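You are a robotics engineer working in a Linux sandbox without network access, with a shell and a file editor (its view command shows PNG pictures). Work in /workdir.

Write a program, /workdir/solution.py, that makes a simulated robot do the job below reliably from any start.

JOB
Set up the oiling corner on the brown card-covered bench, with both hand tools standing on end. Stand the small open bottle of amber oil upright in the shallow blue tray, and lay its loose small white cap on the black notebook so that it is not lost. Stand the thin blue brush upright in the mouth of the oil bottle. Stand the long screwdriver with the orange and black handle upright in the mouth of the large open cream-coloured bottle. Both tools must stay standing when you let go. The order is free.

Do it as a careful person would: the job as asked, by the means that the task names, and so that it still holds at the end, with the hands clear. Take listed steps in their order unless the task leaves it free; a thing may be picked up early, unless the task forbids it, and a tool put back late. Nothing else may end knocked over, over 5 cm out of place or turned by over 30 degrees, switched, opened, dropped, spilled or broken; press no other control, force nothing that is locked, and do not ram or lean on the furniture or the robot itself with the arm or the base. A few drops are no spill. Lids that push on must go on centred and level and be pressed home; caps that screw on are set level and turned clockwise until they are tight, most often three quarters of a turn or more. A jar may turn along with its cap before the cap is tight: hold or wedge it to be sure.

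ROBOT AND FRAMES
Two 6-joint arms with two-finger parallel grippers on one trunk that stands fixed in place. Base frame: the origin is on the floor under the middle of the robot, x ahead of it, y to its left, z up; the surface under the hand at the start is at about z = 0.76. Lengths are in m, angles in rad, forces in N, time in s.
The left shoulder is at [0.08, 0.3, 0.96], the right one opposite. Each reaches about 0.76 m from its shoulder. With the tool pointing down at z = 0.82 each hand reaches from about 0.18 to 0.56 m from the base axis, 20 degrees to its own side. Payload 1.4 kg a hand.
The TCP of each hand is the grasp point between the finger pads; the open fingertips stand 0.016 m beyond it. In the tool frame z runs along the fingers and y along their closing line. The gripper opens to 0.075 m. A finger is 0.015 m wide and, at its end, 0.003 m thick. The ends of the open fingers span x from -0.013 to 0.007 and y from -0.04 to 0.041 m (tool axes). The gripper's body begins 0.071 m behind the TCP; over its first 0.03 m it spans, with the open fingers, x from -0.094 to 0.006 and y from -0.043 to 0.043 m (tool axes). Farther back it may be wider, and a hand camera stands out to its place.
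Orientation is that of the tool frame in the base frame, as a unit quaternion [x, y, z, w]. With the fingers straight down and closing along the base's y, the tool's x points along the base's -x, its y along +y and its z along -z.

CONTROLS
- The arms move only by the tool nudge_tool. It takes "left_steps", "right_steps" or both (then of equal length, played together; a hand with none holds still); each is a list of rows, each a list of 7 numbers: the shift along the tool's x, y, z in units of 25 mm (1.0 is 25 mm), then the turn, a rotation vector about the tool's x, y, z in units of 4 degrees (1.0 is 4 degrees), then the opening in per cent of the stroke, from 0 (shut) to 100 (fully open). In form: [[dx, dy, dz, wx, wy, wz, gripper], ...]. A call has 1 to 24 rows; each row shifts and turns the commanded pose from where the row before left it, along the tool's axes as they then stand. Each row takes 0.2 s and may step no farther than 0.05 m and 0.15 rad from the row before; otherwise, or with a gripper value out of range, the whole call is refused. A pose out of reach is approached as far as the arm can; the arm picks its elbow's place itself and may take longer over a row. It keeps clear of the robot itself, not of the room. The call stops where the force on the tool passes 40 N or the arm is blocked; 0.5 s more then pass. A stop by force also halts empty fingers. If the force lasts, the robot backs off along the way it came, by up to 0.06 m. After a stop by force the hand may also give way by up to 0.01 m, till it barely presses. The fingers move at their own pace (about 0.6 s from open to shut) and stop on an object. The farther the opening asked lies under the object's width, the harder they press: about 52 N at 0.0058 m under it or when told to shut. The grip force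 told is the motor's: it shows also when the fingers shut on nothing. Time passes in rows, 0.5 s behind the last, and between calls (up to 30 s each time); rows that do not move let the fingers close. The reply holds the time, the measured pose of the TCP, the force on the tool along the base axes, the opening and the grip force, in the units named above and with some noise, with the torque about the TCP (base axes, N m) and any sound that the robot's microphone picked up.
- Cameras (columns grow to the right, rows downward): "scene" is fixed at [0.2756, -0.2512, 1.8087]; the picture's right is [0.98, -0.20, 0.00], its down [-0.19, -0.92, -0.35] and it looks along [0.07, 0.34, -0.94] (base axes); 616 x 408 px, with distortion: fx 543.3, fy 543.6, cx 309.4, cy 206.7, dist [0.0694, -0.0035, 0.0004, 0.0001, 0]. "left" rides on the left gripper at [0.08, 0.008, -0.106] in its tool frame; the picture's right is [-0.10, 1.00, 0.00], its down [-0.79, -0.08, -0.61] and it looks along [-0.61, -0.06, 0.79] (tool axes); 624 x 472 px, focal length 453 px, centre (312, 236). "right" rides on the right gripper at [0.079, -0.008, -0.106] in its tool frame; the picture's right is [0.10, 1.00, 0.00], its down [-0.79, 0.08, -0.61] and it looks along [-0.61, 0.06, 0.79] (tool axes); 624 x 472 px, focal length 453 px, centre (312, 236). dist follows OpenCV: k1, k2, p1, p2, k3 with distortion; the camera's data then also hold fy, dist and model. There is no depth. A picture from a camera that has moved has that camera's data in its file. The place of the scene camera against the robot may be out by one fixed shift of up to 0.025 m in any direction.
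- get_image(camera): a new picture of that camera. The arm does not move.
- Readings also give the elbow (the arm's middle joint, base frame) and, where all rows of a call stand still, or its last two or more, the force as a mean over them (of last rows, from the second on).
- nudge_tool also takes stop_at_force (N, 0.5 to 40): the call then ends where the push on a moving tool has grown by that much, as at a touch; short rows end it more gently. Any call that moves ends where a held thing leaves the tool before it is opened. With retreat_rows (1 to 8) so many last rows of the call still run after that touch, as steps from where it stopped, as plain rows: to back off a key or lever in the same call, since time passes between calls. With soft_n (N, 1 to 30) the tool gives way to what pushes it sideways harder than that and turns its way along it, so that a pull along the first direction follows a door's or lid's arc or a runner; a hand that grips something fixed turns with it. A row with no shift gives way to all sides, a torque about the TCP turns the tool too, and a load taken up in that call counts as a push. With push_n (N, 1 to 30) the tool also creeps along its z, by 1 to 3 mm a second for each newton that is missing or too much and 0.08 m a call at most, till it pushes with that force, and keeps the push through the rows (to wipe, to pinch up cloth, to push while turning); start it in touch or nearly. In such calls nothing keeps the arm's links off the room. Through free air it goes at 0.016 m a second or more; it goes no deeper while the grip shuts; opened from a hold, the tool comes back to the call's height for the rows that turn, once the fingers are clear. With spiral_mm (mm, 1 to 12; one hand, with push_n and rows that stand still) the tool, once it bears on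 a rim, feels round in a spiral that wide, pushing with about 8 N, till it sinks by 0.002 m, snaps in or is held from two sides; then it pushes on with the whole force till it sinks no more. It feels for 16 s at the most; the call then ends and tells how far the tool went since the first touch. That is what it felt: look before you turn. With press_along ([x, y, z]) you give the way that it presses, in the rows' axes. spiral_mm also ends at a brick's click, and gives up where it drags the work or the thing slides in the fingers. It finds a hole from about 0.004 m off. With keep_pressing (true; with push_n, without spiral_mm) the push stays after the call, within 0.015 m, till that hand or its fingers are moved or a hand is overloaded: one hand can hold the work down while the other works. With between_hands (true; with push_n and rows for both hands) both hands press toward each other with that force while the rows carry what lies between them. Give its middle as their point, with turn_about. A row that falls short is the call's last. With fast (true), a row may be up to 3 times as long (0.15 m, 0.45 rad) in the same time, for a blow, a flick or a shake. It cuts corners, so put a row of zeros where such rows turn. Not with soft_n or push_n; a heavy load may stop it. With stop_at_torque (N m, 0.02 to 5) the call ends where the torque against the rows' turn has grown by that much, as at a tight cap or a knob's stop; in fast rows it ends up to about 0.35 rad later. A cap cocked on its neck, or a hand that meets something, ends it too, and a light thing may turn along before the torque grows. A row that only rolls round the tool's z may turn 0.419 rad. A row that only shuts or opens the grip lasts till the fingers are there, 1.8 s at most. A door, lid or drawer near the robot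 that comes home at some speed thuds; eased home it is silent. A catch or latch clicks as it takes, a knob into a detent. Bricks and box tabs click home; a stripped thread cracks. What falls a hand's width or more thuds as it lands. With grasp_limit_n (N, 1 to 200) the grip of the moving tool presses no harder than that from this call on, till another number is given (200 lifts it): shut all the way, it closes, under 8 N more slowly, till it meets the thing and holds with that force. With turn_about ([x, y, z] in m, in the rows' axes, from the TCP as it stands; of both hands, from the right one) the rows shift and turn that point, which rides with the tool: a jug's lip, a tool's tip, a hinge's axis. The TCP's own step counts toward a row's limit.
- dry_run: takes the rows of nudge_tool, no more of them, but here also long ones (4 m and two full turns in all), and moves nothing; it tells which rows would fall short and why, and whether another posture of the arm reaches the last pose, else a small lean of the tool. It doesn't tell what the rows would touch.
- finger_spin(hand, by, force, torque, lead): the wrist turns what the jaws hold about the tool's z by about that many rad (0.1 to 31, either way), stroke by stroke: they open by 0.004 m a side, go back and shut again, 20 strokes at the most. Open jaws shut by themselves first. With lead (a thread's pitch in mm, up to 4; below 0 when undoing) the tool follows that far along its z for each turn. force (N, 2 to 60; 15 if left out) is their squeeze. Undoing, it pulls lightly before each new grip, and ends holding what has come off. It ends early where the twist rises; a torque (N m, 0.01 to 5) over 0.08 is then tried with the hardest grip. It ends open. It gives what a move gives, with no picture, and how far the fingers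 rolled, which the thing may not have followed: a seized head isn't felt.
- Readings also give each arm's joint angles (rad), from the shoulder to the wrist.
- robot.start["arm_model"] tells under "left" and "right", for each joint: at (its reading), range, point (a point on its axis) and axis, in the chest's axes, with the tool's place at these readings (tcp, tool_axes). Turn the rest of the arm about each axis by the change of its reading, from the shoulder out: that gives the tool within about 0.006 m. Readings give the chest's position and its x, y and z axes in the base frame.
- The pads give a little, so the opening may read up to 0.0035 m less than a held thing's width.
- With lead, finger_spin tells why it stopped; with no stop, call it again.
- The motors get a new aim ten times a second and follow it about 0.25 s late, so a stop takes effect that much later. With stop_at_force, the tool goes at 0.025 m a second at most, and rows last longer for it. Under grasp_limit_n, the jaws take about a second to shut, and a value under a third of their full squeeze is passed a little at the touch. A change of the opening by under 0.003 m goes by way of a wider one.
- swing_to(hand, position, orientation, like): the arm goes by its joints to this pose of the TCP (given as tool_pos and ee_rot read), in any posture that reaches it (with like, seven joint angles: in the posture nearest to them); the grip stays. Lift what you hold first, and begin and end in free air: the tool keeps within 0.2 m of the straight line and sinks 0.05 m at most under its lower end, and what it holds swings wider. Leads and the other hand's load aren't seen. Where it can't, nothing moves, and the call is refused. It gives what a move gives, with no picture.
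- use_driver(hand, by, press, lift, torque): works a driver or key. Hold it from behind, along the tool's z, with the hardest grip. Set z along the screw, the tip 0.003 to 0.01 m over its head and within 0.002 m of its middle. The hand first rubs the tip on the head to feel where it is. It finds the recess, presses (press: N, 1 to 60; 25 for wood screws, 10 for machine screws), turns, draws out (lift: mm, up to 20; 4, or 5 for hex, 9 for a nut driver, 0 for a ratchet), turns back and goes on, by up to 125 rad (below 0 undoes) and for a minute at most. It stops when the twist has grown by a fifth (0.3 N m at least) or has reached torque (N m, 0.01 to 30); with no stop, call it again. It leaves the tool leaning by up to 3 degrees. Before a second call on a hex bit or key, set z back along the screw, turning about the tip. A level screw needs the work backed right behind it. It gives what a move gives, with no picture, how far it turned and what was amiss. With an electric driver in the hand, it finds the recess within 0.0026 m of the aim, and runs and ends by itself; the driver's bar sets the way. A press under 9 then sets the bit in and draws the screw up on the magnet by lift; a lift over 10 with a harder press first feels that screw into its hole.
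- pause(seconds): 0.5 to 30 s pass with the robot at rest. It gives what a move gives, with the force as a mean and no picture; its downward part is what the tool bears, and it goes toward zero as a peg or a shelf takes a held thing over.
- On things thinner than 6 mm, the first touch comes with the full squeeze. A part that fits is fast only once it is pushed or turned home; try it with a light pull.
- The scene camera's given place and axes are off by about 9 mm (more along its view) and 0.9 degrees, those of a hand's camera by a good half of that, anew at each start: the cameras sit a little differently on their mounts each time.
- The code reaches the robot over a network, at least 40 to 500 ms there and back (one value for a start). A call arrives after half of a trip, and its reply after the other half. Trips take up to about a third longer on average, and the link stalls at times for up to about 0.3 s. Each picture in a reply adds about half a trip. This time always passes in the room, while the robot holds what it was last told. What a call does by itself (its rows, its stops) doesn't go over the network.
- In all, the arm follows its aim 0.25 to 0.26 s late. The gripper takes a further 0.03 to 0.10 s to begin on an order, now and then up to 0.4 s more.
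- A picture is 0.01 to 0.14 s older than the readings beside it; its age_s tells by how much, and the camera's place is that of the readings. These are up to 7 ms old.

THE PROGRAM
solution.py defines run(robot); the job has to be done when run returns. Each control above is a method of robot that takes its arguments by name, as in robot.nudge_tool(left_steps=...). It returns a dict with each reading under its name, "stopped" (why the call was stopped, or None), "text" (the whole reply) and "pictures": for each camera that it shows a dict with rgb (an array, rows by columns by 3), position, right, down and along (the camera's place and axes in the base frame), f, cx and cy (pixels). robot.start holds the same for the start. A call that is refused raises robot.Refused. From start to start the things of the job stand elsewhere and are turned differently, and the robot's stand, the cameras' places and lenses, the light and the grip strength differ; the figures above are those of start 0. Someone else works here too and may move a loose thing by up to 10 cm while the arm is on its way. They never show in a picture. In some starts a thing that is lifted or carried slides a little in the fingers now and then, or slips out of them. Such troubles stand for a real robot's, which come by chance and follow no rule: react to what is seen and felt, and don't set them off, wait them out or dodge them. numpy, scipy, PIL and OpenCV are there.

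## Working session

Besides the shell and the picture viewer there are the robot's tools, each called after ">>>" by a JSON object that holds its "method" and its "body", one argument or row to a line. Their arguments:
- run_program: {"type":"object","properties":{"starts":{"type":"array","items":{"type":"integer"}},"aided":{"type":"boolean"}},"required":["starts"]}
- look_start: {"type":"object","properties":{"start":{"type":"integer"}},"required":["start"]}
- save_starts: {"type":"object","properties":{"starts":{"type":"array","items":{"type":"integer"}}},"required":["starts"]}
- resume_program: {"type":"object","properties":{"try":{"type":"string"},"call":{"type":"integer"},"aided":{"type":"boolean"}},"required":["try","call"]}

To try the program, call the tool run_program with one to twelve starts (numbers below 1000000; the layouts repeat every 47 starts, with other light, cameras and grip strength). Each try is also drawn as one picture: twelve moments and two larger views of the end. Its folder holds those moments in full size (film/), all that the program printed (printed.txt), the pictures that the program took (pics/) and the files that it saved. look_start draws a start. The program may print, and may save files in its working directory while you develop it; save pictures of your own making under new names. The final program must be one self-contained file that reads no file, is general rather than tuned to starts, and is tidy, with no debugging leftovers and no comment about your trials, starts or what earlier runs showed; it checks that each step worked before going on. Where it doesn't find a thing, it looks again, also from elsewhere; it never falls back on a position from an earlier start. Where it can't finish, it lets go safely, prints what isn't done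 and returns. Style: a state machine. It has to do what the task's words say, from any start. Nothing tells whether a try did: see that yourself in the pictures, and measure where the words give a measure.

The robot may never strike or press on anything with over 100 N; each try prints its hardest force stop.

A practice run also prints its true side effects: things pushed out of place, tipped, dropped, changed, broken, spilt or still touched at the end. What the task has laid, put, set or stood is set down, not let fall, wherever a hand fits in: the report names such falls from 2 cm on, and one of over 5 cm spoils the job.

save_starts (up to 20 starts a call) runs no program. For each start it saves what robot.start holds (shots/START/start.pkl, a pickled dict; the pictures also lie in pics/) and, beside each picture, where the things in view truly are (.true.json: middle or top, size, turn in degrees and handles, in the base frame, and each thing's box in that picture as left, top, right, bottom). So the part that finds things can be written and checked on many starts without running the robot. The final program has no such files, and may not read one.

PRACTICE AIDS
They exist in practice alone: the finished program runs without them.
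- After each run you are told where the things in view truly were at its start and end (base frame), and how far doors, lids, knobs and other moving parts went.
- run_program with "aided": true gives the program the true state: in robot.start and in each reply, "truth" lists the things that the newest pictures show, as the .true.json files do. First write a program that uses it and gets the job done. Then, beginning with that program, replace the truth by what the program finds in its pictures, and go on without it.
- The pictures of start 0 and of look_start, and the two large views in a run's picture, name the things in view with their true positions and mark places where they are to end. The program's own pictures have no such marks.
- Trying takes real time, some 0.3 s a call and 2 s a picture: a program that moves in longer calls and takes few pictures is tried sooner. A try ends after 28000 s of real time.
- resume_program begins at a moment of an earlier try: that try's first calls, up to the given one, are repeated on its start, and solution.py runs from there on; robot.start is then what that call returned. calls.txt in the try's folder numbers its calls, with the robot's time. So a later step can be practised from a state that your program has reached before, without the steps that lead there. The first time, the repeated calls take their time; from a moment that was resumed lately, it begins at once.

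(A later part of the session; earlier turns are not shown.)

```bash
cd /workdir && cat src/d_world.py
```

```text
# ------------------------------------------------------- what is known so far

ROBOT_BLOCKS = [(Pose([0.041, 0, 0]), 0.248, 0.874, 0.0, 0.862), (Pose(), 0.06, 0.06, 0.03, 2.0)]
# The room behind the things of the job is unknown and walled off: each wall's direction, distance from them and top.
WALLS = [(spin(2, 0.0), 0.095, 2.0), (spin(2, -0.44), 0.058, 0.97)]
ON_BENCH = np.array([0.02, 0.02, 0.001, 0.006, 0.006, 0.4])
LYING = np.array([0.02, 0.02, 0.001, 0.012, 0.012, 0.4])
IN_HAND = np.array([0.004, 0.004, 0.004, 0.05, 0.05, 0.05])
SLACK = np.radians([0.15, 0.15, 0.2, 0.25, 0.25, 0.3])
# How much further than usual a hand keeps from things while nothing is known of its errors.
WIDEST_MARGIN = 0.05
# How much more than a sure score a thing needs where it was not expected, and how much less just where it was.
FIRST_SIGHT, FAINT = 0.07, 0.15
TOOLS = ("brush", "screwdriver")
END_FOR_END = {"brush": Pose([0, 0, 0], spin(2, np.pi)), "screwdriver": Pose([-0.102, 0, 0], spin(2, np.pi))}
JOB_THINGS = ("tray", "notebook", "glue", "oil", "cap") + TOOLS

# The things that a picture has measured, those that it shows to be there, and those that it shows to be gone.
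Sighting = collections.namedtuple("Sighting", "measured there gone")


def reading_pose(readings, hand):
    return Pose(readings[hand + "_tool_pos"], Rotation.from_quat(readings[hand + "_ee_rot"]).as_matrix())


class Obstacles:
    """Upright prisms and balls."""

    def __init__(self, blocks, balls):
        self.blocks, self.balls = blocks, np.vstack([NO_BALLS] + balls).astype(np.float32)

    def distance(self, points):
        """From each point to the nearest obstacle; below 0 inside one."""
        x, y, z = np.ascontiguousarray(np.moveaxis(points, -1, 0), np.float32)
        nearest = np.ones(x.shape, np.float32)
        for pose, length, width, corner, top in self.blocks:
            dx, dy, yaw = x - float(pose.p[0]), y - float(pose.p[1]), np.arctan2(pose.r[1, 0], pose.r[0, 0])
            c, s = float(np.cos(yaw)), float(np.sin(yaw))
            a, b = np.abs(c * dx + s * dy) - (length / 2 - corner), np.abs(c * dy - s * dx) - (width / 2 - corner)
            level = np.sqrt(np.maximum(a, 0) ** 2 + np.maximum(b, 0) ** 2) + np.minimum(np.maximum(a, b), 0) - corner
            high = z - float(top)
            outside = np.sqrt(np.maximum(level, 0) ** 2 + np.maximum(high, 0) ** 2)
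            nearest = np.minimum(nearest, outside + np.minimum(np.maximum(level, high), 0))
        for bx, by, bz, radius in self.balls:
            nearest = np.minimum(nearest, np.sqrt((x - bx) ** 2 + (y - by) ** 2 + (z - bz) ** 2) - radius)
        return nearest

    def hide(self, eye, points):
        """Whether the line of sight from each eye to each point is blocked, or nearly so."""
        way = eye[..., None, :] - points
        reach = np.minimum(norm(way) - 0.03, 0.4)[..., None] * np.linspace(0.14, 1, 26) ** 2
        gaps = self.distance(points[..., None, :] + reach[..., None] * unit(way)[..., None, :])
        return (gaps < np.minimum(0.15 * reach, 0.004)).any(-1)


class World:
    """A Kalman filter over the things' poses and the errors of the arms and cameras, fed with outlines."""

    def __init__(self, start):
        self.state, self.index, self.spread = {"scene": camera_of(start["pictures"]["scene"])}, {}, np.zeros((0, 0))
        self.mounts = {hand: reading_pose(start, hand).inverse() @ camera_of(start["pictures"][hand]) for hand in SIDE}
        self.kinds, self.cards, self.held, self.carried = {}, {}, {}, set()
        self.q, self.width, self.taken_from, self.mishaps = {}, {}, [np.array([0.52, -0.12, BENCH])], []
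        self.bench_edges = self.glue_home = None
        self.follow(start)
        self.unlearn()

    def unlearn(self):
        """Go back to knowing only roughly where the things are and what errors the arms and cameras have."""
        self.margins = dict.fromkeys(SIDE, WIDEST_MARGIN)
        self.put("scene", self["scene"], [0.014] * 6)
        for name in self.kinds:
            self.place(name, self[name])
        for hand in SIDE:
            self.put(hand + " mount", self.mounts[hand], [0.005] * 3 + [0.007] * 3)
            self.put(hand + " joints", np.zeros(6), [0.015, 0.02, 0.03, 0.035, 0.035, 0.035])
            self.put(hand + " slack", np.zeros(6), SLACK)
            self.put(hand + " foot", np.zeros(3), [0.005] * 3)
            # Over the bench the joints' errors show in the hand's attitude, but hardly in its position.
            foot, joints, mix = self.index[hand + " foot"], self.index[hand + " joints"], np.eye(len(self.spread))
            mix[np.ix_(foot, joints)] = -self.over_bench(hand, 0.3).rates(hand + " fingers", self.state)[:3, joints]
            self.spread = mix @ self.spread @ mix.T

    def over_bench(self, hand, aside):
        """A copy of the world with a hand pointing down just over the bench."""
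        trial = copy.copy(self)
        trial.q = {hand: backward(hand, Pose([0.4, aside * SIDE[hand], 0.885], spin(1, np.pi)))}
        return trial

    def unsure(self, camera):
        """Whether this is the camera of a hand whose errors are not well known yet."""
        return self.margins.get(camera, 0) > 0.004

    def __getitem__(self, name):
        return self.state[name]

    def put(self, name, value, spread):
        """Set one part of the state and forget what was known of it."""
        if name not in self.index:
            self.index[name] = len(self.spread) + np.arange(len(spread))
            self.spread = np.pad(self.spread, (0, len(spread)))
        k = self.index[name]
        self.state[name] = value
        self.spread[k, :] = self.spread[:, k] = 0
        self.spread[k, k] = np.square(spread)

    def free(self, name):
        """Whether a thing is held or is a tool on end, so that it may be anywhere in height and tilt."""
        return self.holder(name) is not None or name in TOOLS and name in self.kinds and self[name].r[2, 0] < -0.7

    def place(self, name, pose, scale=1.0):
        self.kinds.setdefault(name, KINDS[name])
        self.state[name] = pose
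        self.put(name, pose, (IN_HAND if self.free(name) else LYING if name in TOOLS else ON_BENCH) * scale)

    def stand(self, name, pose):
        """Expect a tool on end in its bottle, where only the end of the brush shows."""
        self.kinds[name] = BRUSH_END_ONLY if name == "brush" else KINDS[name]
        self.place(name, pose, 1.5)

    def forget(self, name):
        self.kinds.pop(name, None)

    def imagine(self, name, pose, scale=1.0):
        """A copy of the world with one thing elsewhere."""
        trial = copy.copy(self)
        trial.state, trial.spread = dict(self.state), self.spread.copy()
        trial.place(name, pose, scale)
        return trial

    def floor_at(self, point, name):
        """The height of what a thing would rest on here."""
        for support, height in (("notebook", NOTEBOOK_TOP), ("tray", TRAY_FLOOR)):
            if support in self.kinds and name in ("cap", "oil") + TOOLS and self.inside(support, point[None])[0]:
                return BENCH + height
        return BENCH

    def inside(self, name, points, margin=0.0):
        """Whether points lie over a thing, at least margin from its edge."""
        half = np.array(self.kinds[name].blocks[0][:2]) / 2 - margin
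        return (np.abs(self[name].to_local(points)[..., :2]) < half).all(-1)

    def outline_bench(self):
        """What lies between the things, as they stand at first, is known to be bench."""
        corners = [self[name].to_world(kind.points) for name, kind in self.kinds.items()] + [discs((0, 0.1)) + [0.4, 0, 0]]
        self.bench_edges = ConvexHull(np.vstack(corners)[:, :2]).equations

    def beyond_bench(self, points):
        return (points[..., :2] @ self.bench_edges[:, :2].T + self.bench_edges[:, 2]).max(-1)

    # ---- the arms

    def follow(self, readings):
        """Take over new readings; held things go along with the hands."""
        for hand in SIDE:
            self.q[hand], self.width[hand] = backward(hand, reading_pose(readings, hand)), readings[hand + "_width"]
        for hand, (name, grip) in self.held.items():
            pose = self.tcp(hand) @ grip
            if norm(pose.p - self[name].p) > 0.001:
                self.carried.add(name)
            self.state[name] = pose

    def holder(self, name):
        return next((hand for hand, (held, _) in self.held.items() if held == name), None)

    def trackable(self, camera, name):
        """Whether enough shows of a thing that may be held; if not, it is taken to stay as it was gripped."""
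        return self.holder(name) is None or name in TOOLS or name == "oil" and self.holder(name) != camera

    def between_fingers(self, hand, pose):
        """Whether the held thing's axis would pass between the fingers if it had this pose."""
        grip = self.tcp(hand).inverse() @ pose
        axis = grip.r[:, 0 if self.held[hand][0] in TOOLS else 2]
        return abs(grip.p[1] + axis[1] * (axis @ (PINCH - grip.p))) < 0.005

    def take(self, hand, name, grip):
        """Note a thing as held. A tool is round, so its z may be taken to point back along the fingers."""
        if name in TOOLS:
            side = unit(np.cross(-UP, grip.r[:, 0]))
            grip = Pose(grip.p, np.c_[grip.r[:, 0], side, np.cross(grip.r[:, 0], side)])
        self.taken_from.append(self[name].p)
        self.held[hand], self.kinds[name] = (name, grip), KINDS[name]
        self.place(name, self.tcp(hand) @ grip)

    def tcp(self, hand, q=None, state=None):
        """Where the hand truly is at joint readings q."""
        state, q = state or self.state, self.q[hand] if q is None else q
        return forward(hand, q + state[hand + " joints"] + state[hand + " slack"])[0].shifted(state[hand + " foot"])

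    def joints_for(self, hand, tcp):
        return backward(hand, tcp.shifted(-self[hand + " foot"])) - self[hand + " joints"] - self[hand + " slack"]

    def load_balls(self, name, grip):
        balls = self.kinds[name].balls
        return np.c_[grip.to_world(balls[:, :3]), balls[:, 3]]

    def tool_balls(self, hand):
        load = self.load_balls(*self.held[hand]) if hand in self.held else NO_BALLS
        return np.vstack([hand_balls(self.width[hand]), load])

    def arm_balls(self, hand, q, tool_balls):
        middles, radii = arm_balls(hand, q + self[hand + " joints"] + self[hand + " slack"], tool_balls)
        return middles + self[hand + " foot"], radii

    def obstacles(self, without=(), arms=(), reserved=NO_BALLS, walls=WALLS, margin=0.0):
        """What the arms must keep clear of; without the walls, what blocks the view."""
        blocks, balls = list(ROBOT_BLOCKS), [reserved]
        known = np.array(self.taken_from + [self[name].p for name in JOB_THINGS if name in self.kinds and not self.free(name)])
        for r, distance, top in walls:
            middle = r[:, 0] * ((known @ r[:, 0]).max() + distance - margin / 2 + 0.5)
            blocks.append((Pose(middle, r), 1.0, 3.0, 0.0, top + margin / 2))
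        for name, kind in self.kinds.items():
            pose = self[name]
            if name in without or self.holder(name) not in (None,) + tuple(arms):
                continue
            if kind.blocks and self.holder(name) is None:
                blocks += [(pose, length + 2 * margin, width + 2 * margin, corner + margin, pose.p[2] + top + margin / 2)
                           for length, width, corner, top in kind.blocks]
            else:
                balls.append(self.load_balls(name, pose) + [0, 0, 0, margin])
        for hand in arms:
            balls.append(np.column_stack(self.arm_balls(hand, self.q[hand], hand_balls(self.width[hand]))))
        return Obstacles(blocks, balls)

    # ---- the filter

    def pose_of(self, part, state):
        """The pose of a thing, a camera or a pair of fingers."""
        hand, _, what = part.partition(" ")
        if hand not in SIDE:
            return state[part]
        return self.tcp(hand, state=state) if what == "fingers" else self.tcp(hand, state=state) @ state[hand + " mount"]

    def rates(self, part, state):
        """How a part's pose changes with the state."""
        rates, hand = np.zeros((6, len(self.spread))), part.partition(" ")[0]
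        if hand not in SIDE:
            rates[:, self.index[part]] = np.eye(6)
            return rates
        pose, tcp = self.pose_of(part, state), self.tcp(hand, state=state)
        turned = self.tcp(hand, self.q[hand] + 1e-4 * np.eye(6), state) @ (tcp.inverse() @ pose)
        by_joint = np.c_[turned.p - pose.p, Rotation.from_matrix(turned.r @ pose.r.T).as_rotvec()].T / 1e-4
        rates[:, self.index[hand + " joints"]] = rates[:, self.index[hand + " slack"]] = by_joint
        rates[:3, self.index[hand + " foot"]] = np.eye(3)
        if part == hand:
            rates[:, self.index[hand + " mount"]] = np.kron(np.eye(2), tcp.r)
        return rates

    def doubt(self, camera, part):
        """Standard deviation of a part's position as seen from a camera."""
        lever = self.pose_of(part, self.state).p - self.pose_of(camera, self.state).p
        own, seen = self.rates(camera, self.state), self.rates(part, self.state)
        rates = seen[:3] - own[:3] - np.cross(own[3:].T, lever).T
        return np.sqrt(np.linalg.eigvalsh(rates @ self.spread @ rates.T).max())

    def solve(self, camera, view, edges):
        """The likeliest state given the edges, its covariance, and how surprising it is."""
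        state, step, eye = self.state, np.zeros(len(self.spread)), np.eye(len(self.spread))
        for leniency in (300, 100, 8, 3, 2, 2):
            eyepose, own = self.pose_of(camera, state), self.rates(camera, state)
            rows, misses = [], []
            for part, (points, normals, pixels) in edges.items():
                pose = self.pose_of(part, state)
                placed = pose.to_world(points)
                local = eyepose.to_local(placed)
                depth = np.maximum(local[:, 2:], 0.02)
                miss = ((local @ view.lens.T)[:, :2] / depth - pixels) * normals
                pull = np.c_[normals, -(normals * local[:, :2] / depth).sum(1)] * view.focal / depth @ eyepose.r.T
                row = (np.c_[pull, np.cross(placed - pose.p, pull)] @ self.rates(part, state)
                       - np.c_[pull, np.cross(placed - eyepose.p, pull)] @ own)
                noise = np.hypot(0.5, self.kinds.get(part, FINGERS).rough * view.focal / depth[:, 0])
                weight = np.sqrt(0.2 / (noise ** 2 + (miss.sum(1) / leniency) ** 2))
                rows.append(row * weight[:, None])
                misses.append(miss.sum(1) * weight)
            rows, misses = np.vstack(rows), np.concatenate(misses)
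            spread = np.linalg.solve(eye + self.spread @ rows.T @ rows, self.spread)
            wanted = rows @ step - misses
            step = spread @ rows.T @ wanted
            state = {name: value.moved(step[self.index[name]]) if isinstance(value, Pose)
                     else value + step[self.index[name]] for name, value in self.state.items()}
        return state, (spread + spread.T) / 2, step @ rows.T @ (wanted - rows @ step)

    def view(self, camera, picture):
        """Prepare a picture; a hand's picture also brings that arm's newest pose."""
        if camera in SIDE:
            self.q[camera] = backward(camera, camera_of(picture) @ self.mounts[camera].inverse())
            self.put(camera + " slack", np.zeros(6), SLACK)
        for hand, (name, grip) in self.held.items():
            if hand == camera or name in self.carried:
                self.place(name, self.tcp(hand) @ grip)
        self.carried.clear()
        view = View(picture, self.pose_of(camera, self.state))
        if camera in SIDE and self.width[camera] > STROKE - 0.002 and self.doubt(camera, camera + " fingers") > 0.0008:
            self.find_fingers(camera, view)
        for hull in gripper_hulls(self.width[camera]) if camera in SIDE else []:
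            view.cover(self.tcp(camera).to_world(hull))
        for hand in SIDE if camera == "scene" else []:
            for middle, radius in zip(*self.arm_balls(hand, self.q[hand], self.tool_balls(hand))):
                view.cover(middle + discs((0, 2 * radius + 0.01)))
        self.cards[camera] = view.judge_tones(self.cards.get(camera))
        return view

    def find_fingers(self, hand, view):
        """Learn how a hand's camera sits on its mount from where the open fingertips are in its picture."""
        view.judge_tones(self.cards.get(hand))
        tcp, reach = self.tcp(hand), 3.5 * self.doubt(hand, hand + " fingers")
        depths = np.linspace(-0.7, 0.7, 9)[:, None] * reach * unit(tcp.p - view.camera.p)
        score, pose = max((view.search(FINGERS, tcp.shifted(depth), reach, 0, view.camera.r) for depth in depths),
                          key=lambda item: item[0])
        if score > FINGERS.sure:
            self.absorb(hand, view, {hand + " fingers": pose})

    def sight(self, camera, view, name):
        """Let the view know what may hide a thing."""
        view.blockers = self.obstacles([name], [hand for hand in SIDE if camera in SIDE and hand != camera], walls=())

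    def unclaimed(self, name, points):
        """Whether a thing could lie at these points, given the others."""
        free = (points[:, 0] > 0.15) & (points[:, 0] < 0.82) & (np.abs(points[:, 1]) < 0.45)
        if name not in JOB_THINGS:
            near = [norm(points - self[other].p) < 0.3 for other in JOB_THINGS if other in self.kinds]
            free &= np.any(near, 0) & (points[:, 0] > 0.3)
        for other, kind in self.kinds.items():
            bears = other in ("notebook", "tray") and name in ("cap", "oil") + TOOLS
            if other != name and kind.blocks and not bears and self.holder(other) is None:
                free &= ~self.inside(other, points, 0.005)
        return free

    def seek(self, view, name, anywhere):
        """Search a picture for a thing lying on the bench, near where it was or anywhere."""
        kind, plain = KINDS[name], copy.copy(view)
        middle = np.array([0.5, 0, 0]) if anywhere else self[name].p
        plain.blockers, plain.least_shown = None, 0.75
        _, pose = plain.search(kind, Pose([middle[0], middle[1], BENCH + kind.rest]), (0.35, 0.45) if anywhere else 0.13,
                               np.pi, allowed=lambda points: self.unclaimed(name, points))
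        plain.blockers, plain.least_shown = view.blockers, 0.6 if name in JOB_THINGS else 0.33
        return plain.search(kind, pose.shifted(UP * (self.floor_at(pose.p, name) - BENCH)), 0.01, 0.1)

    def match(self, camera, view, name):
        """Search a picture for a thing near where it should be: score, pose, and the share of it in sight."""
        kind, pose = self.kinds[name], self[name]
        if view.camera.to_local(pose.to_world(kind.points))[:, 2].min() < 0.03:
            return 0.0, pose, 0.0
        shown = view.shown(kind, pose)
        if shown < 0.2:
            return 0.0, pose, shown
        reach = min(3 * self.doubt(camera, name) + 0.008, 0.08)
        if self.free(name):
            way = unit(pose.p - view.camera.p)
            across = unit(np.cross(view.camera.r[:, 1], way))
            reach = (0.007 if self.holder(name) == camera else reach + 0.008, reach + 0.008)
            score, found = view.search(kind, pose, reach, 0.3, np.c_[across, np.cross(way, across), way])
            return score * (self.holder(name) != camera or self.between_fingers(camera, found)), found, shown
        heights = self.margins[camera] * np.array([0, -0.25, 0.25, -0.5, 0.5]) if self.unsure(camera) else [0.0]
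        score, found = max((view.search(kind, pose.shifted(UP * height), reach, 0.5 if name in ("glue", "brush") else 0.15)
                            for height in heights), key=lambda item: item[0])
        if name in TOOLS and shown > 0.7 and not self.unsure(camera):
            flipped_score, flipped = view.search(kind, found @ END_FOR_END[name], 0.012, 0.1)
            if view.evidence(kind, flipped) > view.evidence(kind, found) + (0.12 if camera == "scene" else 0.05):
                score, found = flipped_score, flipped
        return score, found, shown

    def absorb(self, camera, view, matches):
        """Update the state with matched outlines. A thing that disagrees with the rest has been moved; if the camera
        is unsure itself, the thing is rather taken to be mismatched and left out."""
        def edges_at(poses, reach):
            found = {}
            for part, pose in poses.items():
                if part in self.kinds:
                    self.sight(camera, view, part)
                found[part] = view.edges(self.kinds.get(part, FINGERS), pose, reach)
            return {part: edges for part, edges in found.items() if len(edges[0]) >= 8}

        def loosened(name):
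            trial = self.imagine(name, matches[name], 3 if self.free(name) else 1)
            return trial.solve(camera, view, edges)[2], name, trial

        edges = edges_at(matches, 1.5)
        if not edges:
            return
        state, _, surprise = self.solve(camera, view, edges)
        while surprise > 25 and set(edges) <= set(self.kinds):
            less, name, trial = min(map(loosened, edges), key=lambda item: item[0])
            if less > surprise - 10:
                break
            if not self.unsure(camera):
                self.state, self.spread = trial.state, trial.spread
            elif len(edges) > 1:
                del edges[name]
            else:
                return
            state, _, surprise = self.solve(camera, view, edges)
        view.camera = self.pose_of(camera, state)
        edges = edges_at({part: self.pose_of(part, state) for part in edges}, 0.6)
        if edges and surprise < 60:
            self.state, self.spread, _ = self.solve(camera, view, edges)
        view.camera = self.pose_of(camera, self.state)

    def observe(self, camera, picture, missing=()):
        """Learn from a picture, in which the missing things are sought everywhere."""
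        view, matches, faint, gone, self.report = self.view(camera, picture), {}, set(), set(), {}
        for name in KINDS:
            self.sight(camera, view, name)
            if name in missing:
                score, pose = self.seek(view, name, True)
                moved, shown = score > KINDS[name].sure + FIRST_SIGHT, 0
                score *= moved
            elif name in self.kinds and self.trackable(camera, name):
                score, pose, shown = self.match(camera, view, name)
                moved = score > self.kinds[name].sure and pose.r[:, 0] @ self[name].r[:, 0] < 0
                doubtful = score < self.kinds[name].sure + FIRST_SIGHT and name in JOB_THINGS and not self.free(name)
                unmistakable = name in ("notebook", "tray") and not self.unsure(camera)
                if doubtful and (shown > 0.7 and camera == "scene" or shown > 0.45 and unmistakable):
                    other_score, other_pose = self.seek(view, name, False)
                    if other_score > max(KINDS[name].sure + FIRST_SIGHT, score + 0.2):
                        score, pose, moved = other_score, other_pose, True
            else:
                continue
            self.report[name] = (score, shown, moved)
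            if moved:
                self.kinds[name] = KINDS[name]
                self.place(name, pose)
            if score > self.kinds.get(name, KINDS[name]).sure:
                matches[name] = pose
            elif shown > 0.2 and score > self.kinds[name].sure - FAINT and norm(pose.p - self[name].p) < 0.005:
                faint.add(name)
            elif shown > 0.45:
                gone.add(name)
        self.absorb(camera, view, matches)
        self.last_view = view
        if camera in SIDE and matches:
            trial = self.over_bench(camera, 0.0)
            doubt = np.median([trial.doubt(camera + " fingers", name) for name in self.kinds])
            self.margins[camera] = np.clip(7 * (doubt - 0.0037), 0, WIDEST_MARGIN)
        for hand, (name, grip) in list(self.held.items()):
            if name not in matches or not self.between_fingers(hand, self[name]):
                self.state[name] = self.tcp(hand) @ grip
            self.held[hand] = (name, self.tcp(hand).inverse() @ self[name])
        return Sighting(set(matches), set(matches) | faint, gone)
```

```bash
cd /workdir && cat src/e_planning.py src/f_motion.py
```

```text
# ---------------------------------------------------------------- planning

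AZIMUTHS = np.radians(np.arange(0, 360, 7.5))
FINGER_CORNERS = np.array([[0.0072, 0, 0.016], [-0.004, 0, 0.016], [-0.0296, 0, -0.012]])
APPROACH = 0.06
EASY = 1.1
BRUSH_DROP = 0.006
NOSE_DOWN = spin(1, np.pi / 2)

# Where the fingertips go on each thing (along its axis, and for a tool how far past it), its width there,
# the opening to come with, the squeeze, and how little that hold is liked.
Hold = collections.namedtuple("Hold", "along past width opening squeeze dislike")
HOLDS = {
    "cap": [Hold(0.003, 0, 0.028, 0.056, 20, 0)],
    "oil": [Hold(0.036, 0, 0.052, STROKE, 30, 0), Hold(0.085, 0, 0.022, 0.05, 30, 0.3)],
    "glue": [Hold(0.149, 0, 0.027, 0.06, 50, 0)],
    "brush": [Hold(along, 0.0045, 0.009, 0.034, 200, 0) for along in (BRUSH_END + 0.011, 0.005, 0.03)],
    "screwdriver": [Hold(-0.05, 0.0125, 0.032, 0.058, 200, 0)],
}

# Moving a thing to a goal: the hand takes it with grip number choice of that hold, coming from the side of away.
Move = collections.namedtuple("Move", "merit hand name hold choice away goal end")


def other(hand):
    return "left" if hand == "right" else "right"


def cheapest(routes, tries):
    return min(itertools.islice(routes, tries), key=lambda route: route[0], default=(0, None))[1]


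def grips(name, pose, hold):
    """TCP poses that hold a thing, and how little each is liked."""
    if name in TOOLS:
        axis, standing = pose.r[:, 0], pose.r[2, 0] < -0.7
        across = unit(np.cross(np.cross(axis, [1, 0, 0] if standing else -UP), axis))
        rolls = AZIMUTHS[::2] if standing else [0.0] if name == "brush" else [0.0, -0.15, 0.15, -0.3, 0.3]
        roll, slant, sign = (a.ravel()[:, None] for a in np.meshgrid(rolls, np.radians(np.arange(45, 131, 5)), [1, -1]))
        inward = across * np.cos(roll) + np.cross(axis, across) * np.sin(roll)
        z, x = axis * np.cos(slant) + inward * np.sin(slant), sign * (axis * np.sin(slant) - inward * np.cos(slant))
        r, point = np.stack([x, np.cross(z, x), z], -1), pose.p + axis * hold.along
        askew = np.abs(roll[:, 0]) * (not standing)
        dislike, past = 1.5 * askew + 0.25 * np.abs(slant[:, 0] - 1.4), hold.past - 0.35 * hold.opening * askew
    else:
        # The cream bottle's neck is oval and has to be taken across its narrow side.
        azimuths = np.arctan2(pose.r[1, 0], pose.r[0, 0]) + np.array([0, np.pi]) if name == "glue" else AZIMUTHS
        azimuth, tilt = (a.ravel() for a in np.meshgrid(azimuths, np.radians(np.arange(-60, 91, 10))))
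        r, point, inward = spin(2, azimuth) @ spin(1, np.pi - tilt), pose.p + UP * hold.along, -UP[None]
        dislike, past = 0.15 * np.abs(tilt - 0.3), hold.past
    deepest = (Pose(np.zeros(3), r).to_world(FINGER_CORNERS - PINCH) * inward[:, None]).sum(-1).max(-1)
    return Pose(point - r @ PINCH + inward * (past - deepest)[:, None], r), dislike + hold.dislike


def turned_all_round(points, r):
    return Pose(np.repeat(points, len(AZIMUTHS), 0), np.tile(spin(2, AZIMUTHS) @ r, (len(points), 1, 1)))


class Goal:
    """Where a thing may be let go: poses relative to its support, and from how high it is lowered there."""

    def __init__(self, support, poses, drop, dislike=0.0, on_end=False):
        self.support, self.poses, self.drop, self.dislike, self.on_end = support, poses, drop, dislike, on_end

    def placed(self, world):
        return self.poses if self.support is None else world[self.support] @ self.poses


def goal_in(support, spots, height, r, drop):
    poses = turned_all_round(np.c_[spots, np.full(len(spots), height)], r)
    return Goal(support, poses, drop, 8 * norm(poses.p[:, :2]), r is NOSE_DOWN)


GOALS = {
    "cap": goal_in("notebook", [(0, 0), (0.03, 0), (-0.03, 0), (0, 0.05), (0, -0.05)], NOTEBOOK_TOP, np.eye(3), 0.035),
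    "oil": goal_in("tray", [(0, 0), (0.015, 0), (-0.015, 0)], TRAY_FLOOR, np.eye(3), 0.035),
    "brush": goal_in("oil", [(0, 0)], 0.004 + BRUSH_DROP + BRUSH_TIP, NOSE_DOWN, OIL_MOUTH + 0.008),
    "screwdriver": goal_in("glue", [(0, 0)], GLUE_MOUTH - 0.002, NOSE_DOWN, DRIVER_TIP + 0.02),
}
# A screwdriver that leans in its bottle is only raised off the rim and turned upright about its collar.
RESEAT = goal_in("glue", [(0, 0)], GLUE_MOUTH - 0.002, NOSE_DOWN, 0.011)


class Planner:
    """Finds grips, places, viewpoints and routes for one hand, in the world as it is known now."""

    def __init__(self, world, hand, reserved=NO_BALLS):
        self.world, self.hand, self.reserved = world, hand, reserved
        self.random = np.random.default_rng(len(world.cards) + int(1e4 * norm(world.q[hand])))

    def obstacles(self, without=()):
        return self.world.obstacles(without, [other(self.hand)], self.reserved, margin=self.world.margins[self.hand])

    def gap(self, q, balls, obstacles, close=False):
        """The arm's least distance from anything. In close work the fingers need less, and may touch the bench."""
        middles, radii = self.world.arm_balls(self.hand, q, balls)
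        heights = middles[..., 2] - BENCH
        heights[..., :TIP_BALLS * close] = 1
        gaps = np.minimum(obstacles.distance(middles), heights) - radii
        gaps[..., :ALL_FINGER_BALLS * close] *= 2.5
        return gaps.min(-1)

    def ease(self, tcps, ways, opening, obstacles):
        """How freely the hand moves from each TCP pose along its way: up to 1, below 0 if it can't."""
        ease, ways = np.ones(len(tcps.p)), np.broadcast_to(ways, tcps.p.shape)
        for share in np.linspace(0, 1, 2 + int(norm(ways).max(initial=0) / 0.035)):
            k = np.flatnonzero(ease > 0)
            q = self.world.joints_for(self.hand, tcps[k].shifted(share * ways[k]))
            ease[k] = np.minimum(ease[k], (joint_room(q) - 0.03) / 0.15)
            k, q = k[ease[k] > 0], q[ease[k] > 0]
            ease[k] = np.minimum(ease[k], (self.gap(q, hand_balls(opening), obstacles, True) - 0.003) / 0.015)
        return ease

    def awkwardness(self, tcps):
        """How little TCP poses are liked for being far out, or for being like one in which a step has failed."""
        far = np.maximum(norm((tcps.p - arm_foot(self.hand))[:, :2]) - 0.45, 0)
        unlike = [norm(tcps.p - tcp.p) / 0.15 + norm((tcps.r - tcp.r).reshape(-1, 9)) / 0.8
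                  for hand, tcp in self.world.mishaps if hand == self.hand]
        return far + 0.3 * sum(np.exp(-distance ** 2) for distance in unlike)

    def way_out(self, tcps, opening, obstacles, upward):
        """The easier of the ways between each TCP pose and free air: its ease, and the way."""
        ways = APPROACH * np.array([unit(UP * share - tcps.r[..., 2] * (1 - share)) for share in upward])
        eases = np.array([self.ease(tcps, way, opening, obstacles) - 0.02 * k for k, way in enumerate(ways)])
        return eases.max(0), ways[eases.argmax(0), np.arange(len(tcps.p))]

    def ease_of_placing(self, name, hold, tcps, goal):
        obstacles = self.obstacles([name])
        ease = self.ease(tcps, UP * goal.drop, hold.width, obstacles)
        k = np.flatnonzero(ease > 0)
        ease[k] = np.minimum(ease[k], self.way_back(name, hold, tcps[k], goal)[0])
        return ease

    def way_back(self, name, hold, tcps, goal):
        upward = (0, 0.3) if name == "screwdriver" and goal.on_end else (0, 0.5, 1)
        return self.way_out(tcps, hold.opening, self.obstacles([name]), upward)

    def moves(self, name, goal):
        """The ways to take a thing such that it can be let go at the goal."""
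        pose, found = self.world[name], []
        for hold in HOLDS[name][:1] if goal.on_end else HOLDS[name]:
            tcps, dislike = grips(name, pose, hold)
            dislike = dislike + self.awkwardness(tcps)
            ease, aways = self.way_out(tcps, hold.opening, self.obstacles(), (0, 0.5, 1))
            ease = np.minimum(ease, self.ease(tcps, self.lift(name, goal), hold.width, self.obstacles([name])))
            for k in np.argsort(dislike - ease)[:60]:
                if ease[k] > 0:
                    merits = self.merits(name, hold, tcps[k].inverse() @ pose, goal, tcps[k], ease[k]) - dislike[k]
                    if merits.max() > -np.inf:
                        found.append(Move(merits.max(), self.hand, name, hold, k, aways[k], goal, merits.argmax()))
        return found

    def grip_pose(self, move):
        return grips(move.name, self.world[move.name], move.hold)[0][move.choice]

    def route_to_take(self, move):
        q = self.world.joints_for(self.hand, self.grip_pose(move).shifted(move.away))
        return self.free_route(q, hand_balls(move.hold.opening))

    def has_routes(self, move):
        pose = self.world[move.name]
        grip, lifted = self.grip_pose(move).inverse() @ pose, pose.shifted(self.lift(move.name, move.goal))
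        return self.route_to_take(move) is not None and self.carrying_route(move, grip, lifted) is not None

    def merits(self, name, hold, grip, goal, origin, limit=1.0):
        """How good each pose of the goal is for a hand with this grip that comes from the origin."""
        tcps = goal.placed(self.world) @ grip.inverse()
        ease = self.ease_of_placing(name, hold, tcps, goal)
        travel = norm(self.world.joints_for(self.hand, tcps) - self.world.joints_for(self.hand, origin))
        merits = 1.5 * np.minimum(ease, limit) + 0.25 * (ease + limit) - (0.6 if goal is RESEAT else 0.06) * travel
        return np.where(ease > 0, merits - goal.dislike - self.awkwardness(tcps), -np.inf)

    def lift(self, name, goal):
        """How a thing is raised before it is carried off: straight up, or along its axis out of a bottle."""
        if name in TOOLS and self.world.free(name):
            return -goal.drop * self.world[name].r[:, 0]
        return UP * (0.04 if name in TOOLS else 0.025)

    def routes(self, start, end, balls, obstacles, joints=lambda way: way, scale=0.35, bends=2, risk=lambda way, q: 0):
        """Clear ways between two points of some space, bent through a few more: each one's cost and joint angles."""
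        def way_through(vias, count):
            corners = np.concatenate([np.broadcast_to(start, vias[..., :1, :].shape), vias,
                                      np.broadcast_to(end, vias[..., :1, :].shape)], -2)
            at = np.linspace(0, bends + 1, count // (bends + 1) * (bends + 1) + 1)
            return np.array([np.interp(at, range(bends + 2), row) for row in np.eye(bends + 2)]).T @ corners

        def least(q):
            """The gap that is needed, which is less only close to an end that is tight itself."""
            return np.minimum((end_gaps - 0.003 + 0.05 * norm(q[..., None, :] - ends)).min(-1), 0.014)

        def cost(vias, care=1.0):
            way = way_through(vias, 28)
            q = joints(way)
            steps, gaps = norm(np.diff(q, axis=-2)), self.gap(q, balls, obstacles)
            faults = 40 * ramp(gaps, 0.03, -0.17) + 60 * ramp(gaps, 0.02, -0.13)
            faults += 30 * np.maximum(0.1 - joint_room(q), 0) + care * risk(way, q)
            worst = np.maximum(least(q) - gaps, 0).max(-1)
            return (steps * (1 + faults[..., 1:] + faults[..., :-1]) + 3 * steps ** 2).sum(-1) + 600 * worst

        ends = joints(np.array([start, end]))
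        end_gaps, room = self.gap(ends, balls, obstacles), min(joint_room(ends).min(), 0.04) - 0.01
        straight = np.linspace(start, end, bends + 2)[1:-1]
        for boldness, care in ((0, 1), (1, 1), (2, 1), (2.5, 1), (1, 0.4), (2, 0.1)):
            best, spread = straight[None], np.full(straight.shape, boldness) * scale
            for _ in range(5 * bends - 1 if boldness else 0):
                tried = np.vstack([best, best.mean(0) + spread * self.random.standard_normal((90,) + straight.shape)])
                best = tried[np.argsort(cost(tried, care))[:10]]
                spread = 0.8 * best.std(0) + 0.25 * spread
            q = joints(way_through(best[0], 90))
            gaps = self.gap(q, balls, obstacles)
            roomy = boldness or gaps.min() > min(gaps[0], gaps[-1], 0.03) - 0.001 and np.median(gaps) > 0.025
            smooth = joint_room(q).min() > room and norm(np.diff(q, axis=0)).max() < 0.2
            if roomy and smooth and (gaps - least(q)).min() > -0.002:
                yield cost(best[0]), q

    def free_route(self, end, balls):
        return cheapest(self.routes(self.world.q[self.hand], end, balls, self.obstacles()), 1)

    def carrying_route(self, move, grip, start, tries=1):
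        """A route for a held thing from a pose to above the move's end. A bottle stays upright, low and over the bench."""
        def joints_for(pose):
            return self.world.joints_for(self.hand, pose @ grip.inverse())

        def upright(way):
            return joints_for(Pose(way[..., :3], spin(2, way[..., 3]) @ start.r))

        def risk_of_spilling(way, q):
            high = np.maximum(way[..., 2] - end.p[2], 0)
            return 300 * high ** 2 + 150 * np.maximum(self.world.beyond_bench(way[..., :3]), 0)

        def risk_of_falling(way, q):
            return 2 * (forward(self.hand, q)[0].p[..., 2] - BENCH)

        balls = np.vstack([hand_balls(move.hold.width), self.world.load_balls(move.name, grip)])
        obstacles = self.obstacles([move.name])
        end = move.goal.placed(self.world)[move.end].shifted(UP * move.goal.drop)
        if move.goal is RESEAT:
            way = np.array([joints_for(start.moved(share * start.step_to(end))) for share in np.linspace(0, 1, 10)])
            gaps = self.gap(way, hand_balls(move.hold.width), obstacles, True)
            return way if min(joint_room(way).min(), gaps.min()) > 0 else None
        if move.name in ("oil", "glue"):
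            return cheapest(self.routes(np.r_[start.p, 0], np.r_[end.p, start.step_to(end)[5]], balls, obstacles,
                                        upright, np.array([0.05, 0.05, 0.04, 0.3]), 3, risk_of_spilling), tries)
        return cheapest(self.routes(joints_for(start), joints_for(end), balls, obstacles, risk=risk_of_falling), tries)

    def viewpoints(self, points, elevations, earlier=(), without=()):
        """Joint angles from which the hand's camera sees the points, best first, unlike the earlier (q, way) views."""
        count, middle, uniform = 36000, points.mean(0), self.random.uniform
        nearest = 0.14 + 3 * self.world.margins[self.hand]
        azimuth, distance = uniform(0, 2 * np.pi, count), nearest + (0.55 - nearest) * uniform(0, 1, count) ** 1.4
        elevation = uniform(elevations[0] - 0.15, elevations[1] + 0.15, count)
        r = spin(2, azimuth) @ spin(1, np.pi / 2 + elevation)
        aside = spin(2, uniform(0, 2 * np.pi, count)) @ spin(1, uniform(-0.1, 0.1, count)) @ spin(0, uniform(-0.28, 0, count))
        cameras = Pose(middle - r[..., 2] * distance[:, None], r @ aside)
        q = self.world.joints_for(self.hand, cameras @ self.world[self.hand + " mount"].inverse())
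        local = cameras.to_local(points)
        u, v = np.abs(local[..., 0] / local[..., 2]), local[..., 1] / local[..., 2]
        in_sight = (v > -0.45) & ((u < 0.58) & (v < -0.18) | (u < 0.17) & (v < 0.33))
        k = np.flatnonzero((joint_room(q) > 0.08) & in_sight.all(-1))[:1800]
        gaps = self.gap(q[k], hand_balls(STROKE), self.obstacles())
        k, gaps = k[gaps > 0.03], gaps[gaps > 0.03]
        hidden = self.world.obstacles(without, [other(self.hand)], walls=()).hide(cameras.p[k], points).mean(-1)
        merit = 5 * np.minimum(gaps, 0.06) - 4 * hidden - 3 * distance[k] - 0.1 * norm(q[k] - self.world.q[self.hand])
        merit += 3 * np.minimum(joint_room(q[k]), 0.2) - 5 * np.abs(elevation[k] - np.clip(elevation[k], *elevations))
        if earlier:
            merit += np.min([1.5 * np.minimum(norm(r[k, :, 2] - way), 0.9) + 0.3 * np.minimum(norm(q[k] - old), 2)
                             for old, way in earlier], 0)
        return [(merit[i], self.hand, q[k[i]], r[k[i], :, 2]) for i in np.argsort(-merit)[:4]]


def best_move(world, name, goal, least=-np.inf):
    """The best move of a thing by either hand for which there are routes, or None."""
    moves = sorted((move for hand in SIDE for move in Planner(world, hand).moves(name, goal)), key=lambda m: -m.merit)
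    tried = [move for move in moves[:3] + moves[3:24:4] if move.merit > least]
    return next((move for move in tried if Planner(world, move.hand).has_routes(move)), None)


def free_spots(world, name, points, attitudes, room):
    """Those poses on the bench, of these points and attitudes, at which a thing has so much room around it."""
    poses = Pose(np.repeat(points, len(attitudes), 0), np.tile(attitudes, (len(points), 1, 1)))
    poses.p[:, 2] = BENCH + KINDS[name].rest
    balls = KINDS[name].balls
    gaps = (world.obstacles([name]).distance(poses.to_world(balls[:, :3])) - balls[:, 3]).min(-1)
    return poses[gaps > room]


def spare_places(world, name):
    """Poses in which a thing can be put aside on the bench, nearest first."""
    x, y = np.meshgrid(np.arange(0.2, 0.75, 0.03), np.arange(-0.4, 0.4, 0.03))
    poses = free_spots(world, name, np.c_[x.ravel(), y.ravel(), 0 * x.ravel()], spin(2, AZIMUTHS[::3]), 0.015)
    poses = poses[world.beyond_bench(poses.to_world(KINDS[name].balls[:, :3])).max(-1) < 0]
    return poses[np.argsort(norm(poses.p - world[name].p))[:600]]


def places_near_home(world, distance):
    """Free poses for the cream bottle at some distance from where it belongs."""
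    home = world.glue_home
    return free_spots(world, "glue", home.p + distance * spin(2, AZIMUTHS[::4])[..., 0], home.r[None], 0.006)


def returning_move(world):
    """A move that brings the cream bottle back if it has come to stand too far from its place, or None."""
    if norm(world["glue"].p - world.glue_home.p) < 0.044:
        return None
    poses = places_near_home(world, 0.02)
    return best_move(world, "glue", Goal(None, poses, 0.025)) if len(poses.p) else None


def preparing_move(world, name, least):
    """A move after which a thing's own move has more than that merit: the tool is laid another way, or the cream
    bottle, unless a tool stands in it, is shifted by so little that it is still in its place."""
    options, best = [], None
    if name in TOOLS and not world.free(name):
        poses = spare_places(world, name)
        options += [(name, poses[k]) for k in np.random.default_rng(0).permutation(min(len(poses.p), 150))[:24]]
    if name != "cap" and "glue" in world.kinds and not world.free("screwdriver"):
        poses = places_near_home(world, 0.037)
        options += [("glue", poses[k]) for k in range(len(poses.p))]
    for helper, pose in options:
        then = best_move(world.imagine(helper, pose), name, GOALS[name], least)
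        first = then and best_move(world, helper, Goal(None, pose[None], 0.025), least)
        if first:
            best, least = first, min(first.merit, then.merit)
            if least > EASY + 0.3:
                break
    return best

# ------------------------------------------------------------------ motion

LAG = np.radians([0.15, 0.45, 0.35, 0.25, 0.3, 0.2])


class Trouble(Exception):
    """A step did not work."""


class Arms:
    """Moves the arms along joint paths, allowing for their friction, and checks that they get there."""

    def __init__(self, robot, world):
        self.robot, self.world, self.readings = robot, world, robot.start
        self.aim = dict(world.q)
        self.heading = {hand: np.zeros(6) for hand in SIDE}
        self.opening = {hand: STROKE for hand in SIDE}

    def nudge(self, hand, steps, **options):
        rows = np.c_[steps, np.full(len(steps), 100 * self.opening[hand] / STROKE)]
        try:
            reply = self.robot.nudge_tool(**{hand + "_steps": rows.tolist()}, **options)
        except self.robot.Refused as refusal:
            raise Trouble(f"a move was refused: {refusal}") from None
        self.readings = reply
        self.world.follow(reply)
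        if reply["stopped"]:
            self.aim[hand], self.heading[hand] = self.world.q[hand], np.zeros(6)
            raise Trouble(f"the {hand} arm stopped: {reply['stopped']}")

    def rest(self, hand):
        """Let the arm and its fingers come to rest."""
        self.nudge(hand, np.zeros((4, 6)))

    def relax(self, hand):
        """Command the arm to where it is, so that it presses on nothing and its aim is known again."""
        try:
            reply = self.robot.swing_to(hand=hand, position=list(self.readings[hand + "_tool_pos"]),
                                        orientation=list(self.readings[hand + "_ee_rot"]),
                                        like=list(self.readings[hand + "_joint angles"]))
        except self.robot.Refused:
            return
        self.aim[hand], self.heading[hand] = self.world.q[hand], np.zeros(6)
        self.world.follow(reply)

    def grip(self, hand, opening, squeeze=200):
        if opening != self.opening[hand]:
            self.opening[hand] = opening
            self.nudge(hand, np.zeros((1 if opening else 4, 6)), grasp_limit_n=squeeze)

    def travel(self, hand, path, pace=None):
        """Follow a path of joint readings, at so many metres a row."""
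        holding = hand in self.world.held
        pace = pace or (0.018 if holding else 0.035)
        path = np.vstack([self.world.q[hand], path])
        tcp, joint_steps = forward(hand, path)[0], np.abs(np.diff(path, axis=0))
        turns = Rotation.from_matrix((tcp[:-1].inverse() @ tcp[1:]).r).magnitude()
        rows = np.max([norm(np.diff(tcp.p, axis=0)), 0.3 * turns, 0.3 * joint_steps.max(1)], 0) / pace
        rows = np.r_[0, np.cumsum(rows + 1e-9)]
        speed = np.r_[0.4, np.ones(int(rows[-1])), 0.4] if rows[-1] > 1 else np.ones(1)
        points = np.array([np.interp(rows[-1] * np.cumsum(speed) / speed.sum(), rows, joint) for joint in path.T]).T
        offset, before = self.aim[hand] - path[0] - LAG * self.heading[hand], path[0]
        far_and_empty = rows[-1] * pace > 0.12 and not holding
        for part in np.array_split(points, -(-len(points) // (8 if holding else 24))):
            aims, width = [self.aim[hand]], self.world.width[hand]
            for point in part:
                offset = offset * (0.6 if far_and_empty else 1)
                self.heading[hand] = np.where(np.abs(point - before) > 0.0007, np.sign(point - before), self.heading[hand])
                aims.append(point + offset + LAG * self.heading[hand])
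                before = point
            tcp, self.aim[hand] = forward(hand, np.array(aims))[0], aims[-1]
            steps = tcp[:-1].inverse() @ tcp[1:]
            self.nudge(hand, np.c_[steps.p / 0.025, Rotation.from_matrix(steps.r).as_rotvec() / np.radians(4)])
            if holding and (abs(self.world.width[hand] - width) > 0.006 or self.readings[hand + "_gripper_force"] < 5):
                raise Trouble(f"the {hand} hand's load has slipped")
            miss = forward(hand, self.world.q[hand])[0].step_to(forward(hand, before)[0])
            astray = norm(miss[:3]) > 0.025 or norm(miss[3:]) > 0.12
            if astray or far_and_empty and (norm(miss[:3]) > 0.012 or norm(miss[3:]) > 0.04):
                self.relax(hand)
                offset = 0 * offset
            if astray:
                raise Trouble(f"the {hand} arm did not get where it was sent")

    def glide(self, hand, tcp, pace=0.012):
        """Move the TCP straight to a pose."""
        now = self.world.tcp(hand)
        step = now.step_to(tcp)
        path = np.array([self.world.joints_for(hand, now.moved(step * share)) for share in np.linspace(0.1, 1, 10)])
        if joint_room(path).min() < min(joint_room(self.world.q[hand]), 0) - 0.03:
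            raise Trouble(f"the {hand} hand can't go there")
        self.travel(hand, path, pace)

    def miss(self, hand, tcp):
        step = self.world.tcp(hand).step_to(tcp)
        return max(norm(step[:3]), 0.1 * norm(step[3:]))

    def strain(self, hand):
        """How far the commanded TCP lies from the measured one."""
        return norm(forward(hand, self.aim[hand])[0].p - forward(hand, self.world.q[hand])[0].p)

    def settle(self, hand, tcp, tolerance, tries=6):
        """Glide to a pose and correct what is left, but without pushing against something in the way."""
        for k in range(tries):
            if self.miss(hand, tcp) < tolerance or k and self.strain(hand) > 0.022:
                break
            self.glide(hand, tcp)
        return self.miss(hand, tcp)
```

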